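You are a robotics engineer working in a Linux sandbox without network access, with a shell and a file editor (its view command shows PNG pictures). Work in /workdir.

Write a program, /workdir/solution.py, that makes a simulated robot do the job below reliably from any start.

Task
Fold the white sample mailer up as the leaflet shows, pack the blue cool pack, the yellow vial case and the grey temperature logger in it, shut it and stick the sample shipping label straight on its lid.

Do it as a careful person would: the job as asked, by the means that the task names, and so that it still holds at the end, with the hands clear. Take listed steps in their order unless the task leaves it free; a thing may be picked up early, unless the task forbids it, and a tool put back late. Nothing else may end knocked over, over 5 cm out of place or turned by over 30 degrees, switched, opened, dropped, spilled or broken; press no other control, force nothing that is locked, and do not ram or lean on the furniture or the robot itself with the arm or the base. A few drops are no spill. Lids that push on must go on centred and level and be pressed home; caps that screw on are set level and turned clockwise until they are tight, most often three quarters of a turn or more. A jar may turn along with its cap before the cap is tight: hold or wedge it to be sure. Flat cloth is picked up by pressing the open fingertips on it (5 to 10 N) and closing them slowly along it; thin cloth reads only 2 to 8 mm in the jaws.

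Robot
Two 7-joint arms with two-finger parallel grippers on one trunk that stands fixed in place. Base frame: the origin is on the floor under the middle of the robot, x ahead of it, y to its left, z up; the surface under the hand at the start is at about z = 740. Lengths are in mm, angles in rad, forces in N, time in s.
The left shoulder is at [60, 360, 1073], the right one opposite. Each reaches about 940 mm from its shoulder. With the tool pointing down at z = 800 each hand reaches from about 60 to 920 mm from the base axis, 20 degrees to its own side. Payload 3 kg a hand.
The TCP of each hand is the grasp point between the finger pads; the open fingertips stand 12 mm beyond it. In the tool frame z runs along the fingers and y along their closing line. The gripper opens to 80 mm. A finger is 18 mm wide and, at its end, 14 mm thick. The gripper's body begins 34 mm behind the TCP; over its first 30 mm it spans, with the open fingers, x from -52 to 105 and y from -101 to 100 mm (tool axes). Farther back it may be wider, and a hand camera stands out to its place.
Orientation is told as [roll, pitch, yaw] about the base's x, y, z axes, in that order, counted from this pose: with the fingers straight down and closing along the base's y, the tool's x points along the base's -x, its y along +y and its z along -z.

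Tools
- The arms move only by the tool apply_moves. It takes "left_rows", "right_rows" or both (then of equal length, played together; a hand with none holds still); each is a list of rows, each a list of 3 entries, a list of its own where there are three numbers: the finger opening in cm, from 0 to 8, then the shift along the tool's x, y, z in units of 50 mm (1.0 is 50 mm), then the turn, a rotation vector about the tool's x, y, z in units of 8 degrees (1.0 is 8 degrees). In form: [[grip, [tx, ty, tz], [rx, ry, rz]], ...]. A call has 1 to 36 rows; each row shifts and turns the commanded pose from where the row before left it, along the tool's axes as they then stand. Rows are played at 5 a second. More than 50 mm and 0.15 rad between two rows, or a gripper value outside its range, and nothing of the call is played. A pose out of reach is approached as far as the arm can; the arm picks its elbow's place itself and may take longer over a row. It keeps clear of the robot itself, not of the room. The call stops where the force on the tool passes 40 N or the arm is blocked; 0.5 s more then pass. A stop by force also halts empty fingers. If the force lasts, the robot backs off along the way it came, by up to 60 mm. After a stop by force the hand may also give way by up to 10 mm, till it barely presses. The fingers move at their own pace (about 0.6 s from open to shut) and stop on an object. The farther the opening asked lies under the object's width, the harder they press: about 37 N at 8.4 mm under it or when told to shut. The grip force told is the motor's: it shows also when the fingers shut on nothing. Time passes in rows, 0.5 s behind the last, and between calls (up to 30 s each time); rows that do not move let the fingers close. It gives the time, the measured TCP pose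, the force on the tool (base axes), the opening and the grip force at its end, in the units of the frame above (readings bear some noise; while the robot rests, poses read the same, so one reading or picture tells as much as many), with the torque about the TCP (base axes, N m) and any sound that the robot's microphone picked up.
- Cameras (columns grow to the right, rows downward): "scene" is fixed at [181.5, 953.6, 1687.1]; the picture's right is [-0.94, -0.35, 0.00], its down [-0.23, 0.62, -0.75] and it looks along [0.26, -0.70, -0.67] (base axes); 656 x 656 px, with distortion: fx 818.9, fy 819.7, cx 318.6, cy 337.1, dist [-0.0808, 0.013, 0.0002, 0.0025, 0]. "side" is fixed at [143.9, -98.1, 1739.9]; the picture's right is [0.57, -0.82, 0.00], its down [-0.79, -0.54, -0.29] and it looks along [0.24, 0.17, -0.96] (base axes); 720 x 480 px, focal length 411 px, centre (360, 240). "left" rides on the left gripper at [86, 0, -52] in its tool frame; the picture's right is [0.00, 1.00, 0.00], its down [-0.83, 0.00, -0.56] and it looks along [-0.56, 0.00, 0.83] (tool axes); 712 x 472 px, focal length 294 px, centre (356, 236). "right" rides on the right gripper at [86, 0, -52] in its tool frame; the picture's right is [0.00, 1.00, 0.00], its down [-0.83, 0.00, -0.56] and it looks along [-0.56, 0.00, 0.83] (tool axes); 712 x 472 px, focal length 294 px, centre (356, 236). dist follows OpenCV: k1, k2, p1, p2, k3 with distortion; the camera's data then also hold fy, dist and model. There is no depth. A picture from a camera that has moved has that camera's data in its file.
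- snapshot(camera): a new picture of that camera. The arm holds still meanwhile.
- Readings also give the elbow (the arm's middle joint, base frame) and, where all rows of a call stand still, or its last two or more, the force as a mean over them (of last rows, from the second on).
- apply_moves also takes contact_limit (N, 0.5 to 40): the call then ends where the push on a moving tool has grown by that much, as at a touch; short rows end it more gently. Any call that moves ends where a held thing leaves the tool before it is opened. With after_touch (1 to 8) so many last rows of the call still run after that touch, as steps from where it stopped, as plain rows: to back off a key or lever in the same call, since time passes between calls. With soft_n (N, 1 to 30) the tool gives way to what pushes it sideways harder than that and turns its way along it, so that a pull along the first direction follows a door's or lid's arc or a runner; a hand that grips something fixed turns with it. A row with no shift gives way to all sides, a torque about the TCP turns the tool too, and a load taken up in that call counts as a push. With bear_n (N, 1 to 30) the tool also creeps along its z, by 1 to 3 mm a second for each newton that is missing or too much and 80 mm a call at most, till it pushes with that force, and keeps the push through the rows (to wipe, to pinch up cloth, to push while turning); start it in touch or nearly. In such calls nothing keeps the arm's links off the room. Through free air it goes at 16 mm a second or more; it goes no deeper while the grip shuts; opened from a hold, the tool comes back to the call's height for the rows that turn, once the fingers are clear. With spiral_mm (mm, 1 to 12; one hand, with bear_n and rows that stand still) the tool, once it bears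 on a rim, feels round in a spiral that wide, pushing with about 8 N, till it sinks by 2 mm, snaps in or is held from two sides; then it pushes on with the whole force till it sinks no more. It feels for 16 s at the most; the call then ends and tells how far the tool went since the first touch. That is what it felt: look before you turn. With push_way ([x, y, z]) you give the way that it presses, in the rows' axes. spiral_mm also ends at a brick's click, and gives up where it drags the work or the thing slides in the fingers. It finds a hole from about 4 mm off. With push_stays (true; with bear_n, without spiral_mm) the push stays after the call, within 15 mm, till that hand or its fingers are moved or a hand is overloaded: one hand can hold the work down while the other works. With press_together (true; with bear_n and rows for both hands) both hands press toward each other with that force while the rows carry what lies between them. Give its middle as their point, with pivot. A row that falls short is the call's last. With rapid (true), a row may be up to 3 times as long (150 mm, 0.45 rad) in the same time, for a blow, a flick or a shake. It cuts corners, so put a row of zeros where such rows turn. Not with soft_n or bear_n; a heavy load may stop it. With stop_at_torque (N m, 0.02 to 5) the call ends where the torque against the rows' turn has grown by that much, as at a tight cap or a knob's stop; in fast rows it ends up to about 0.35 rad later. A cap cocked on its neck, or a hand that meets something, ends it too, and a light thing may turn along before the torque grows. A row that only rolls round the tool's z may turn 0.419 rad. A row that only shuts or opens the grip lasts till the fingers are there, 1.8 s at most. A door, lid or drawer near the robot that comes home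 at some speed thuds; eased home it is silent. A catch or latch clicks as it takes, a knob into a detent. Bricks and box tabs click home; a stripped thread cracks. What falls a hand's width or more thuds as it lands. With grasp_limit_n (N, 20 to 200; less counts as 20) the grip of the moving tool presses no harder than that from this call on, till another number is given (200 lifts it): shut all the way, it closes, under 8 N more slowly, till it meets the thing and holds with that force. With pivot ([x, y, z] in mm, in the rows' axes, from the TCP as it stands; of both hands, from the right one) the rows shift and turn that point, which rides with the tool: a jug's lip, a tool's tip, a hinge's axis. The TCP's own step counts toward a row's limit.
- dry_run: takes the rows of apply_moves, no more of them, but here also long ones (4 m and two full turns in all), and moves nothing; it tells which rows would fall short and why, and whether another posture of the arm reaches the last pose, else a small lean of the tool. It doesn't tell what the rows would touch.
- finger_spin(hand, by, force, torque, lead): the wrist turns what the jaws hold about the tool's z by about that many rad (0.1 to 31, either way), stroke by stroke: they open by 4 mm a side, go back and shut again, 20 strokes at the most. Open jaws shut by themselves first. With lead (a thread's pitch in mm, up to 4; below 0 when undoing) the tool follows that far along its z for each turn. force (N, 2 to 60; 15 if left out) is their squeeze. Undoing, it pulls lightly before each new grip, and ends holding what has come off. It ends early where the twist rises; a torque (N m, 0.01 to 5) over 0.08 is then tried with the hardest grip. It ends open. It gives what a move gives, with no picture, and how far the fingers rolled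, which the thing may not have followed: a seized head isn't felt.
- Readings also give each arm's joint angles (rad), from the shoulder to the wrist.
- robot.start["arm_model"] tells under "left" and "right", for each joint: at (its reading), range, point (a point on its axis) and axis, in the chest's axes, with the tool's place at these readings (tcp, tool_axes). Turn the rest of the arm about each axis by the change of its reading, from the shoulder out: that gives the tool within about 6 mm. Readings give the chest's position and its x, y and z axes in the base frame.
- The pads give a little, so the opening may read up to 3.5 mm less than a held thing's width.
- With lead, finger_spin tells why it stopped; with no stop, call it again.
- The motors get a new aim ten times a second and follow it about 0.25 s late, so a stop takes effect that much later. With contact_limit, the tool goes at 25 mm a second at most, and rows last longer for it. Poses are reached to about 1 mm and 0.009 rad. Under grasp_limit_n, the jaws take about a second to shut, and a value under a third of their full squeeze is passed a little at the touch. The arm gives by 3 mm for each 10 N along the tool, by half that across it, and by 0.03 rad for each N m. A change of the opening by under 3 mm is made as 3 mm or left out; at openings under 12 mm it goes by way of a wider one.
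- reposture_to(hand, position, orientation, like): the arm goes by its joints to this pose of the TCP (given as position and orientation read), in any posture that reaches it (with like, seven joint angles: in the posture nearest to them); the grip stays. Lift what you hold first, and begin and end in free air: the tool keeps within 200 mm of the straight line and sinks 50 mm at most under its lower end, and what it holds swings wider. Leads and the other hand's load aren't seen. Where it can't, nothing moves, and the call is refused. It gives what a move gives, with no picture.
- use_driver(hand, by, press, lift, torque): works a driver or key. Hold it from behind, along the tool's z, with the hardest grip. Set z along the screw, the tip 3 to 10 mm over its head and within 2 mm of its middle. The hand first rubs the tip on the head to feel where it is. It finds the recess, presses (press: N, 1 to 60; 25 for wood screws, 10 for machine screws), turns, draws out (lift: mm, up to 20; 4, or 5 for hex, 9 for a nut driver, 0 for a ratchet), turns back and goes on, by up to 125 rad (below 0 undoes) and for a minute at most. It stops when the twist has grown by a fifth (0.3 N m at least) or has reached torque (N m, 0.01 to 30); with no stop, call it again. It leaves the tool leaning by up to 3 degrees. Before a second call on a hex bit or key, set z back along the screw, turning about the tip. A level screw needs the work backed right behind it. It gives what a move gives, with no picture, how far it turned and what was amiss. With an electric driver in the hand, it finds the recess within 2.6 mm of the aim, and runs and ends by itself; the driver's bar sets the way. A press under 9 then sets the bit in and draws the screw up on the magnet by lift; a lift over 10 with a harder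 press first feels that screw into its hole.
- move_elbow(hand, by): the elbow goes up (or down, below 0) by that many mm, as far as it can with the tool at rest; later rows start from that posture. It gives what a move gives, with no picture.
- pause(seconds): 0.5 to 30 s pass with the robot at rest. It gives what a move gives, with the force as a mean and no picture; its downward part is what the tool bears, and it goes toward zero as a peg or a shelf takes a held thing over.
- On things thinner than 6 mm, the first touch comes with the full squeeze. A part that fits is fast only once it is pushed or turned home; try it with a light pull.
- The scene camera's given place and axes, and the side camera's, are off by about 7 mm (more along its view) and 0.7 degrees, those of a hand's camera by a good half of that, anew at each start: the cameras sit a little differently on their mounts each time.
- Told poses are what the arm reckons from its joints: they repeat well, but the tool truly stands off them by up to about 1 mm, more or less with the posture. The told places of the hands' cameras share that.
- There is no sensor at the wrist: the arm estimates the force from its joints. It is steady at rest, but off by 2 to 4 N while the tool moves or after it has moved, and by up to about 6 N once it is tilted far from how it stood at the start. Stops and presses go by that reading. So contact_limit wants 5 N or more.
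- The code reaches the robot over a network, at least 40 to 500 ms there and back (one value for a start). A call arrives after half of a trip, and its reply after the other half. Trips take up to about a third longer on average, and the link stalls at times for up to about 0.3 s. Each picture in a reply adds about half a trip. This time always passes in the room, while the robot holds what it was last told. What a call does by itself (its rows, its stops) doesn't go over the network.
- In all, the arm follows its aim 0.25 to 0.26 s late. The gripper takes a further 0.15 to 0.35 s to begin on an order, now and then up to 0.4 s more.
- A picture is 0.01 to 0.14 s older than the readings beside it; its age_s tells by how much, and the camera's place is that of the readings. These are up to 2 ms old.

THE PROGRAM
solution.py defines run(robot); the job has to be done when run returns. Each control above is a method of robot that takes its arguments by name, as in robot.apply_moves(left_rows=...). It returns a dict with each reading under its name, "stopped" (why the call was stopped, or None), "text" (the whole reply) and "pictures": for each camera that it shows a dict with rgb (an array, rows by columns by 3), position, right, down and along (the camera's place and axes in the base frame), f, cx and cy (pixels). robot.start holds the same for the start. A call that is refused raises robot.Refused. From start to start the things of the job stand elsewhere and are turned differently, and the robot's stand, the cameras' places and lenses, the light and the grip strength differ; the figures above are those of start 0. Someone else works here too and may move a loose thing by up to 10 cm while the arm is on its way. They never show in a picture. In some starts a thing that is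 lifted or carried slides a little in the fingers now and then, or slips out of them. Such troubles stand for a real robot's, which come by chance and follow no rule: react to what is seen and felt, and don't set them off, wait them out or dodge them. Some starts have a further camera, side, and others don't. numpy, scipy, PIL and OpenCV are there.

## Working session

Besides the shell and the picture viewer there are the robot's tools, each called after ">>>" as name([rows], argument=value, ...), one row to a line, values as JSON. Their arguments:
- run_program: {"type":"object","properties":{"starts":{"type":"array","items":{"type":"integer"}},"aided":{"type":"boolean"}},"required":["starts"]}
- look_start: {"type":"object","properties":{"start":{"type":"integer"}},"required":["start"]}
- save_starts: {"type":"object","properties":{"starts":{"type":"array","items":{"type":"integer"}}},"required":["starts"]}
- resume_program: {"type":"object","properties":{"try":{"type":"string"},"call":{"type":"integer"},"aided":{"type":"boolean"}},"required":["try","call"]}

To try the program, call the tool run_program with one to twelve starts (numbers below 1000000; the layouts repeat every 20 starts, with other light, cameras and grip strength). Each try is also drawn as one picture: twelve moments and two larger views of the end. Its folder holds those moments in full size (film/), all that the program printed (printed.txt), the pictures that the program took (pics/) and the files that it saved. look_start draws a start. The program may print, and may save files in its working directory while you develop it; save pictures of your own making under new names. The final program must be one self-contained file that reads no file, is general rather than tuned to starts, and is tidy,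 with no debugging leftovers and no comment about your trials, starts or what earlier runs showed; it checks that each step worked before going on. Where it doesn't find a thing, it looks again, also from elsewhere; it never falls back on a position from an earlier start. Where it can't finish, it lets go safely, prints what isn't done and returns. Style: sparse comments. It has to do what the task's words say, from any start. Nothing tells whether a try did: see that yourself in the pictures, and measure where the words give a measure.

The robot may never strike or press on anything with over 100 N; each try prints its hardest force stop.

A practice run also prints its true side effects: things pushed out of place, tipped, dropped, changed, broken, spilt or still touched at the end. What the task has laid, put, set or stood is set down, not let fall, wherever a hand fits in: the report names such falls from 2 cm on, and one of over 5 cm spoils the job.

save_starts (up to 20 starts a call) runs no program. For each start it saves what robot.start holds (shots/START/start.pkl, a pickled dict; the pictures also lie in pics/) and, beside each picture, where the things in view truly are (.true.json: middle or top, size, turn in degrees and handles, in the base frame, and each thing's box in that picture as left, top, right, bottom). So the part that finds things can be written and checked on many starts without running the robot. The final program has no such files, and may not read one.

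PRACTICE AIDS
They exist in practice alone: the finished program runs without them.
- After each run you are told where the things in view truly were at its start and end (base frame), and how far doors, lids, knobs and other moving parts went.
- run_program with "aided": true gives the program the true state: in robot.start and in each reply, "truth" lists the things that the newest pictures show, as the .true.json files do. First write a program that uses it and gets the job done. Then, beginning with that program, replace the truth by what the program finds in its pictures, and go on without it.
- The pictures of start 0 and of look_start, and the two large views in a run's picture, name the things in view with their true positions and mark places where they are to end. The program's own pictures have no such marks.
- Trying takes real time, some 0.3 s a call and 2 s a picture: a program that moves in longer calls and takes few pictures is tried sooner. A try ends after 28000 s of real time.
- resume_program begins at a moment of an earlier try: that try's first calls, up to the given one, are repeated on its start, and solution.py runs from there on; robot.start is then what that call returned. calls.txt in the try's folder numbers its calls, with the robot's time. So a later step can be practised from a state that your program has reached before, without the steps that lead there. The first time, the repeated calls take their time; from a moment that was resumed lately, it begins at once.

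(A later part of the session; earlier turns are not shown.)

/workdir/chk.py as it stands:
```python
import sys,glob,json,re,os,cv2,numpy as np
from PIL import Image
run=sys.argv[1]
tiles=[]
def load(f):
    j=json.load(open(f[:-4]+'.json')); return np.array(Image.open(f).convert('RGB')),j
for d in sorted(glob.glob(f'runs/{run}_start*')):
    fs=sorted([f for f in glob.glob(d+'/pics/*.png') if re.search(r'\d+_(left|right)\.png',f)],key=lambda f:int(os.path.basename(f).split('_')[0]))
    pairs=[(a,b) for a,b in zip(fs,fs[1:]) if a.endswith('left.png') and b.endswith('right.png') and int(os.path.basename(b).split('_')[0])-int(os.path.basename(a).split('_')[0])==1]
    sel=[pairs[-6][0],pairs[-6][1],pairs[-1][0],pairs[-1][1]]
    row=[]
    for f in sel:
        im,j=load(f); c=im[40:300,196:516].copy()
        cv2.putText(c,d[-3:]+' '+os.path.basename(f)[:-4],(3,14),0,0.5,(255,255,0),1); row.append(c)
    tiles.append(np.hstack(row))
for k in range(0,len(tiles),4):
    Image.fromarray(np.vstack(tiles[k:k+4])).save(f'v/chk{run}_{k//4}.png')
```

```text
start 239: the program ran to its end; ended at 1275 s after 560 calls; force stops 0; side effects: none; picture: runs/109_start239/film.png
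truly, at the start (base frame, mm): white sample mailer middle [460.0, -79.0, 741.0], turned -113.0 degrees; blue cool pack middle [451.0, 214.0, 748.0], turned -174.0 degrees; white sample mailer inside top [463.0, -81.0, 743.0], turned -113.0 degrees; yellow vial case middle [619.0, 245.0, 749.0], turned 21.0 degrees; grey temperature logger middle [472.0, -433.0, 748.0], turned -126.0 degrees; sample shipping label middle [618.0, -394.0, 815.0], turned -78.0 degrees; white sample mailer left inner wall middle [533.0, 93.0, 741.0], turned to 0.0 degrees (shut 90.0, open 0.0); white sample mailer left wall top middle [520.0, 63.0, 741.0], turned to 0.0 degrees (shut 90.0, open 0.0); white sample mailer right back ear middle [492.0, -218.0, 741.0], turned to 0.0 degrees (shut 90.0, open 0.0); white sample mailer left outer wall middle [508.0, 34.0, 741.0], turned to -0.0 degrees (shut 90.0, open 0.0); white sample mailer left back ear middle [582.0, -6.0, 741.0], turned to 0.0 degrees (shut 90.0, open 0.0); white sample mailer right wall top middle [399.0, -221.0, 741.0], turned to 0.0 degrees (shut 90.0, open 0.0); white sample mailer right inner wall middle [386.0, -251.0, 741.0], turned to 0.0 degrees (shut 90.0, open 0.0); white sample mailer right outer wall middle [411.0, -192.0, 741.0], turned to -0.0 degrees (shut 90.0, open 0.0); white sample mailer right lid wing middle [576.0, -241.0, 741.0], turned to 0.0 degrees (shut 90.0, open 0.0); label feeder middle [660.0, -385.0, 777.0], turned -78.0 degrees
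truly, at the end (base frame, mm): white sample mailer middle [493.0, -7.0, 741.0], turned -91.0 degrees; blue cool pack middle [488.0, 36.0, 751.0], turned 179.0 degrees; white sample mailer inside top [497.0, -7.0, 743.0], turned -91.0 degrees; yellow vial case middle [488.0, -58.0, 752.0], turned 0.0 degrees; sample shipping label middle [495.0, -27.0, 799.0], turned -91.0 degrees; white sample mailer left wall top middle [494.0, 84.0, 800.0], turned to 90.1 degrees (shut 90.0, open 0.0); white sample mailer right wall top middle [491.0, -97.0, 800.0], turned to 89.5 degrees (shut 90.0, open 0.0); white sample mailer right lid wing middle [492.0, -88.0, 776.0], turned to 92.4 degrees (shut 90.0, open 0.0); white sample mailer left lid wing middle [494.0, 72.0, 776.0], turned to 100.2 degrees (shut 90.0, open 0.0); white sample mailer left outer wall middle [494.0, 87.0, 771.0], turned to 89.5 degrees (shut 90.0, open 0.0); white sample mailer right outer wall middle [491.0, -100.0, 771.0], turned to 89.5 degrees (shut 90.0, open 0.0); white sample mailer left front ear middle [462.0, 84.0, 769.0], turned to 89.5 degrees (shut 90.0, open 0.0); white sample mailer right front ear middle [459.0, -96.0, 769.0], turned to 89.5 degrees (shut 90.0, open 0.0); white sample mailer left inner wall middle [494.0, 80.0, 771.0], turned to 89.2 degrees (shut 90.0, open 0.0); white sample mailer right inner wall middle [491.0, -93.0, 771.0], turned to 89.8 degrees (shut 90.0, open 0.0); white sample mailer right back ear middle [522.0, -97.0, 769.0], turned to 89.5 degrees (shut 90.0, open 0.0)
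truly, parts that move: white sample mailer left inner wall turns from 90 (shut) to 0 (open) degrees: 0 at the start, 0 to 108.4 on the way, 89.2 at the end; white sample mailer left wall top turns from 90 (shut) to 0 (open) degrees: 0 at the start, 0 to 98.4 on the way, 90.1 at the end; white sample mailer right back ear turns from 90 (shut) to 0 (open) degrees: 0 at the start, -1.7 to 143.4 on the way, 89.5 at the end; white sample mailer left outer wall turns from 90 (shut) to 0 (open) degrees: -0 at the start, -0 to 90.4 on the way, 89.5 at the end; white sample mailer left back ear turns from 90 (shut) to 0 (open) degrees: 0 at the start, -1.7 to 147.7 on the way, 89.5 at the end; white sample mailer right wall top turns from 90 (shut) to 0 (open) degrees: 0 at the start, -0.2 to 98.8 on the way, 89.5 at the end; white sample mailer right inner wall turns from 90 (shut) to 0 (open) degrees: 0 at the start, 0 to 110.2 on the way, 89.8 at the end; white sample mailer right outer wall turns from 90 (shut) to 0 (open) degrees: -0 at the start, -0 to 90.4 on the way, 89.5 at the end
clearing the bench: the fingers missed the cool pack
The mailer is folded, packed, shut and labelled.

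start 240: the program ran to its end; ended at 1260 s after 597 calls; force stops 1, the hardest at 40 N; side effects: none; picture: runs/109_start240/film.png
truly, at the start (base frame, mm): white sample mailer middle [464.0, 91.0, 741.0], turned 158.0 degrees; blue cool pack middle [446.0, 342.0, 748.0], turned -174.0 degrees; white sample mailer inside top [462.0, 88.0, 743.0], turned 158.0 degrees; yellow vial case middle [625.0, 240.0, 749.0], turned 18.0 degrees; grey temperature logger middle [388.0, -285.0, 748.0], turned -81.0 degrees; sample shipping label middle [550.0, -265.0, 815.0], turned -123.0 degrees; white sample mailer front wall middle [496.0, 170.0, 741.0], turned to 0.0 degrees (shut 90.0, open 0.0); white sample mailer right front ear middle [389.0, 212.0, 741.0], turned to -0.0 degrees (shut 90.0, open 0.0); label feeder middle [586.0, -289.0, 777.0], turned -123.0 degrees; white sample mailer left lid wing middle [496.0, -105.0, 741.0], turned to 0.0 degrees (shut 90.0, open 0.0); white sample mailer left back ear middle [539.0, -30.0, 741.0], turned to 0.0 degrees (shut 90.0, open 0.0); white sample mailer left front ear middle [602.0, 126.0, 741.0], turned to -0.0 degrees (shut 90.0, open 0.0); white sample mailer right outer wall middle [350.0, 137.0, 741.0], turned to -0.0 degrees (shut 90.0, open 0.0); white sample mailer right wall top middle [320.0, 149.0, 741.0], turned to -0.0 degrees (shut 90.0, open 0.0); white sample mailer lid middle [400.0, -66.0, 741.0], turned to -0.0 degrees (shut 90.0, open 0.0); white sample mailer tuck flap middle [370.0, -140.0, 741.0], turned to -0.0 degrees (shut 90.0, open 0.0)
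truly, at the end (base frame, mm): white sample mailer middle [544.0, 172.0, 741.0], turned -91.0 degrees; blue cool pack middle [540.0, 216.0, 751.0], turned 179.0 degrees; white sample mailer inside top [548.0, 172.0, 743.0], turned -91.0 degrees; yellow vial case middle [541.0, 123.0, 752.0], turned 0.0 degrees; grey temperature logger middle [540.0, 171.0, 751.0], turned 179.0 degrees; sample shipping label middle [545.0, 153.0, 799.0], turned -90.0 degrees; white sample mailer left wall top middle [545.0, 262.0, 799.0], turned to 90.8 degrees (shut 90.0, open 0.0); white sample mailer right wall top middle [543.0, 82.0, 799.0], turned to 90.5 degrees (shut 90.0, open 0.0); white sample mailer left lid wing middle [546.0, 250.0, 776.0], turned to 100.6 degrees (shut 90.0, open 0.0); white sample mailer left outer wall middle [545.0, 266.0, 771.0], turned to 89.5 degrees (shut 90.0, open 0.0); white sample mailer left front ear middle [514.0, 263.0, 769.0], turned to 89.5 degrees (shut 90.0, open 0.0); white sample mailer right lid wing middle [544.0, 92.0, 776.0], turned to 95.8 degrees (shut 90.0, open 0.0); white sample mailer left inner wall middle [545.0, 258.0, 771.0], turned to 88.5 degrees (shut 90.0, open 0.0); white sample mailer right outer wall middle [543.0, 79.0, 771.0], turned to 89.5 degrees (shut 90.0, open 0.0); white sample mailer right front ear middle [511.0, 82.0, 769.0], turned to 89.5 degrees (shut 90.0, open 0.0); white sample mailer right inner wall middle [543.0, 86.0, 771.0], turned to 88.8 degrees (shut 90.0, open 0.0)
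truly, parts that move: white sample mailer front wall turns from 90 (shut) to 0 (open) degrees: 0 at the start, 0 to 129.7 on the way, 89.4 at the end; white sample mailer right front ear turns from 90 (shut) to 0 (open) degrees: -0 at the start, -0 to 144.7 on the way, 89.5 at the end; white sample mailer left lid wing turns from 90 (shut) to 0 (open) degrees: 0 at the start, 0 to 172 on the way, 100.6 at the end; white sample mailer left back ear turns from 90 (shut) to 0 (open) degrees: 0 at the start, -1.7 to 144 on the way, 89.5 at the end; white sample mailer left front ear turns from 90 (shut) to 0 (open) degrees: -0 at the start, -0.4 to 147.9 on the way, 89.5 at the end; white sample mailer right outer wall turns from 90 (shut) to 0 (open) degrees: -0 at the start, -0 to 90.3 on the way, 89.5 at the end; white sample mailer right wall top turns from 90 (shut) to 0 (open) degrees: -0 at the start, -0.2 to 98.8 on the way, 90.5 at the end; white sample mailer lid turns from 90 (shut) to 0 (open) degrees: -0 at the start, -1.8 to 91.5 on the way, 91.5 at the end
locking the right wall: stopped in row 3 (right hand): the force on the tool passed its limit at 40 N (the readings are from after the stop); the commanded pose is now the measured one
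The mailer is folded, packed, shut and labelled.
```

```bash
cd /workdir && python3 chk.py 109 && python3 - <<'E'
from PIL import Image
ims=[Image.open(f'v/chk109_{k}.png') for k in range(3)]
o=Image.new('RGB',(1920,1040))
for k,im in enumerate(ims):
    o.paste(im.crop((0,0,320,1040)),(640*k,0)); o.paste(im.crop((640,0,960,1040)),(640*k+320,0))
o.save('v/all109.png')
E
cmp solution.py runs/109_start240/solution.py && echo 'solution.py is the tested file'; grep -n -E 'open\(|truth|pickle|^import|^from' solution.py; cat runs/109_start*/printed.txt | cut -c1-80 | sort | uniq -c
```

```text
solution.py is the tested file
1:import re
2:from functools import partial
3:from itertools import count, islice
4:from typing import Callable, NamedTuple
6:import cv2
7:import numpy as np
8:from scipy.ndimage import maximum_filter
9:from scipy.optimize import least_squares
10:from scipy.spatial.distance import cdist
11:from scipy.spatial.transform import Rotation
     12 The mailer is folded, packed, shut and labelled.
      1 clearing the bench: the fingers missed the cool pack
      1 clearing the bench: the load slipped out of the fingers
      1 folding the right wing: stopped in row 1 (left hand): the force on the tool pass
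      1 locking the right wall: stopped in row 3 (right hand): the force on the tool pas
      1 packing the cool pack: stopped in row 7 (left hand): the force on the tool chang
      2 packing the cool pack: the fingers missed the cool pack
      1 pressing the label down: stopped in row 7 (right hand): the force on the tool pa
```

View /workdir/v/all109.png

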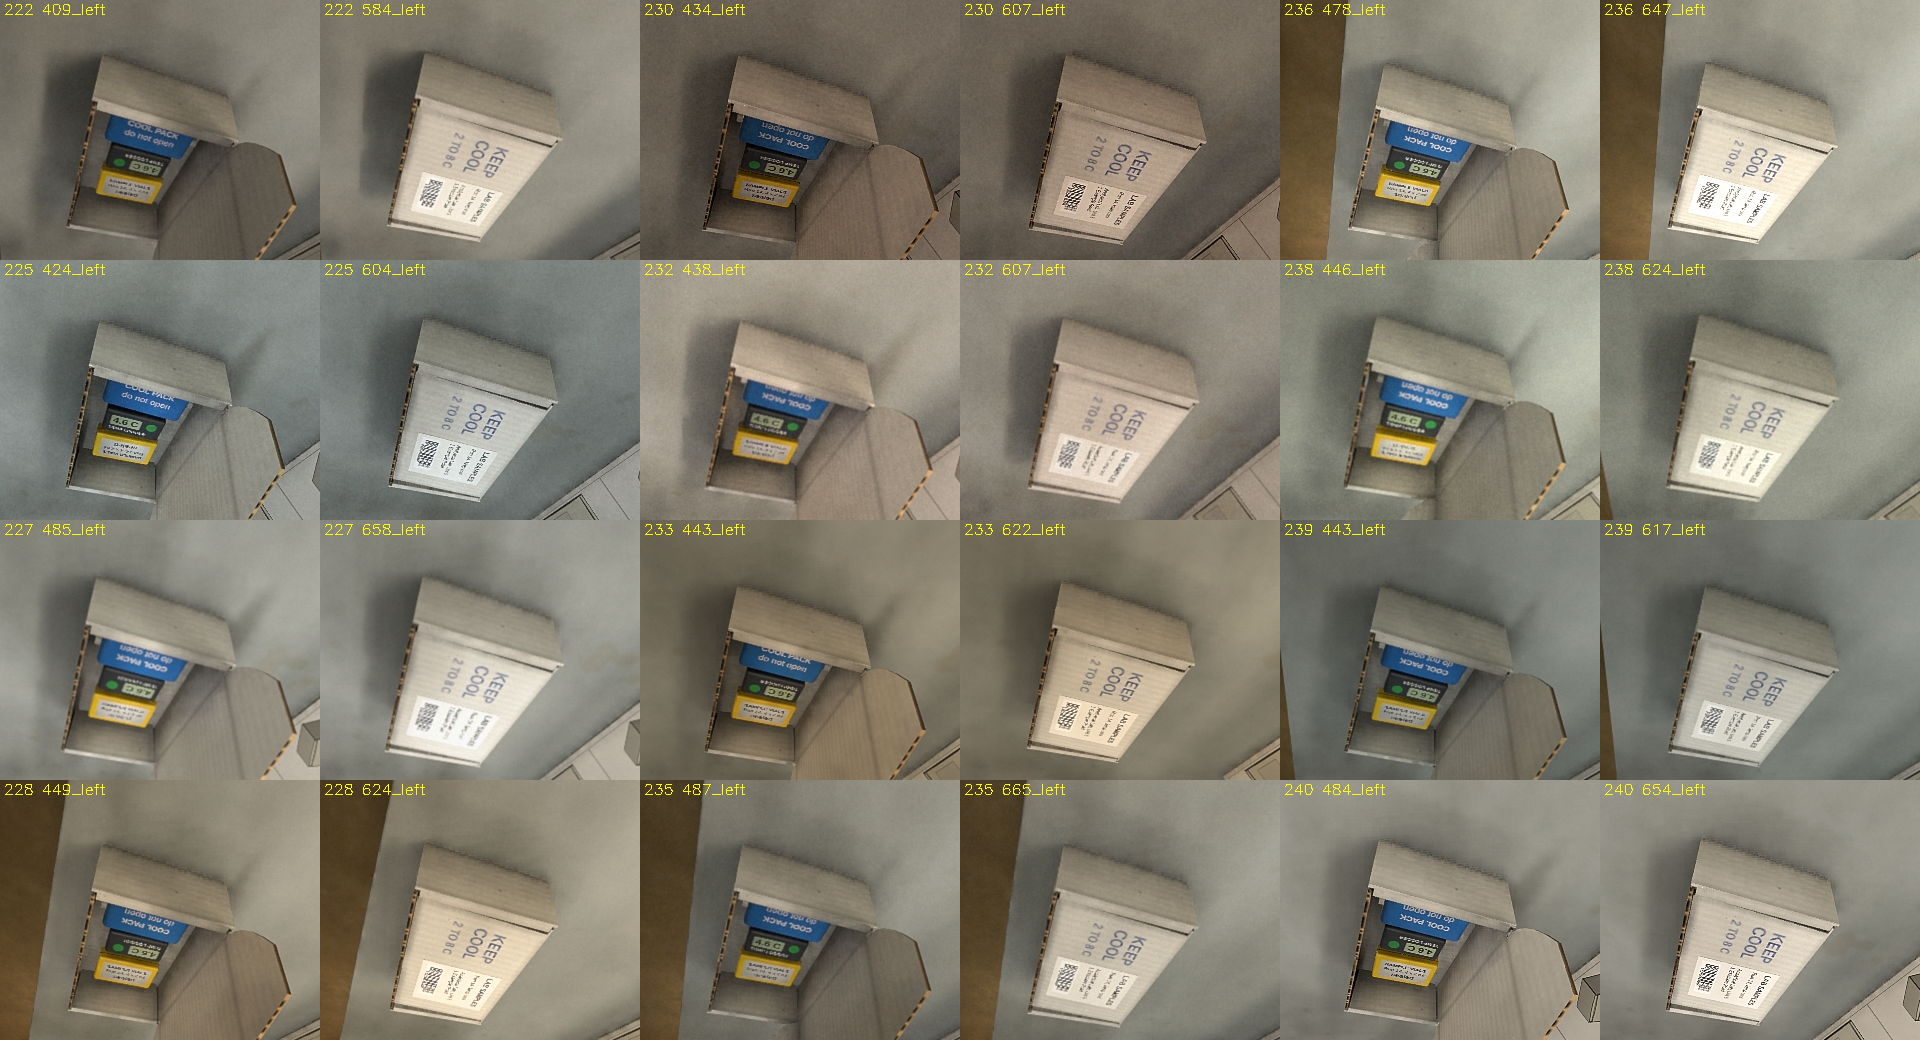

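```bash
cd /workdir && cmp solution.py old/final_109.py && echo "identical to tested build" && python3 -m py_compile solution.py && echo compiles && wc -l solution.py && echo "--- file access / truth use:" && grep -nE "open\(|pickle|np\.load|imread|imwrite|\.save\(|truth|json" solution.py; echo "--- comments:"; grep -nE "#" solution.py | head -80
```

```text
identical to tested build
compiles
1689 solution.py
--- file access / truth use:
--- comments:
1220:        hold.tighten()  # not sooner, or the lid's wing is in the wall's way
```

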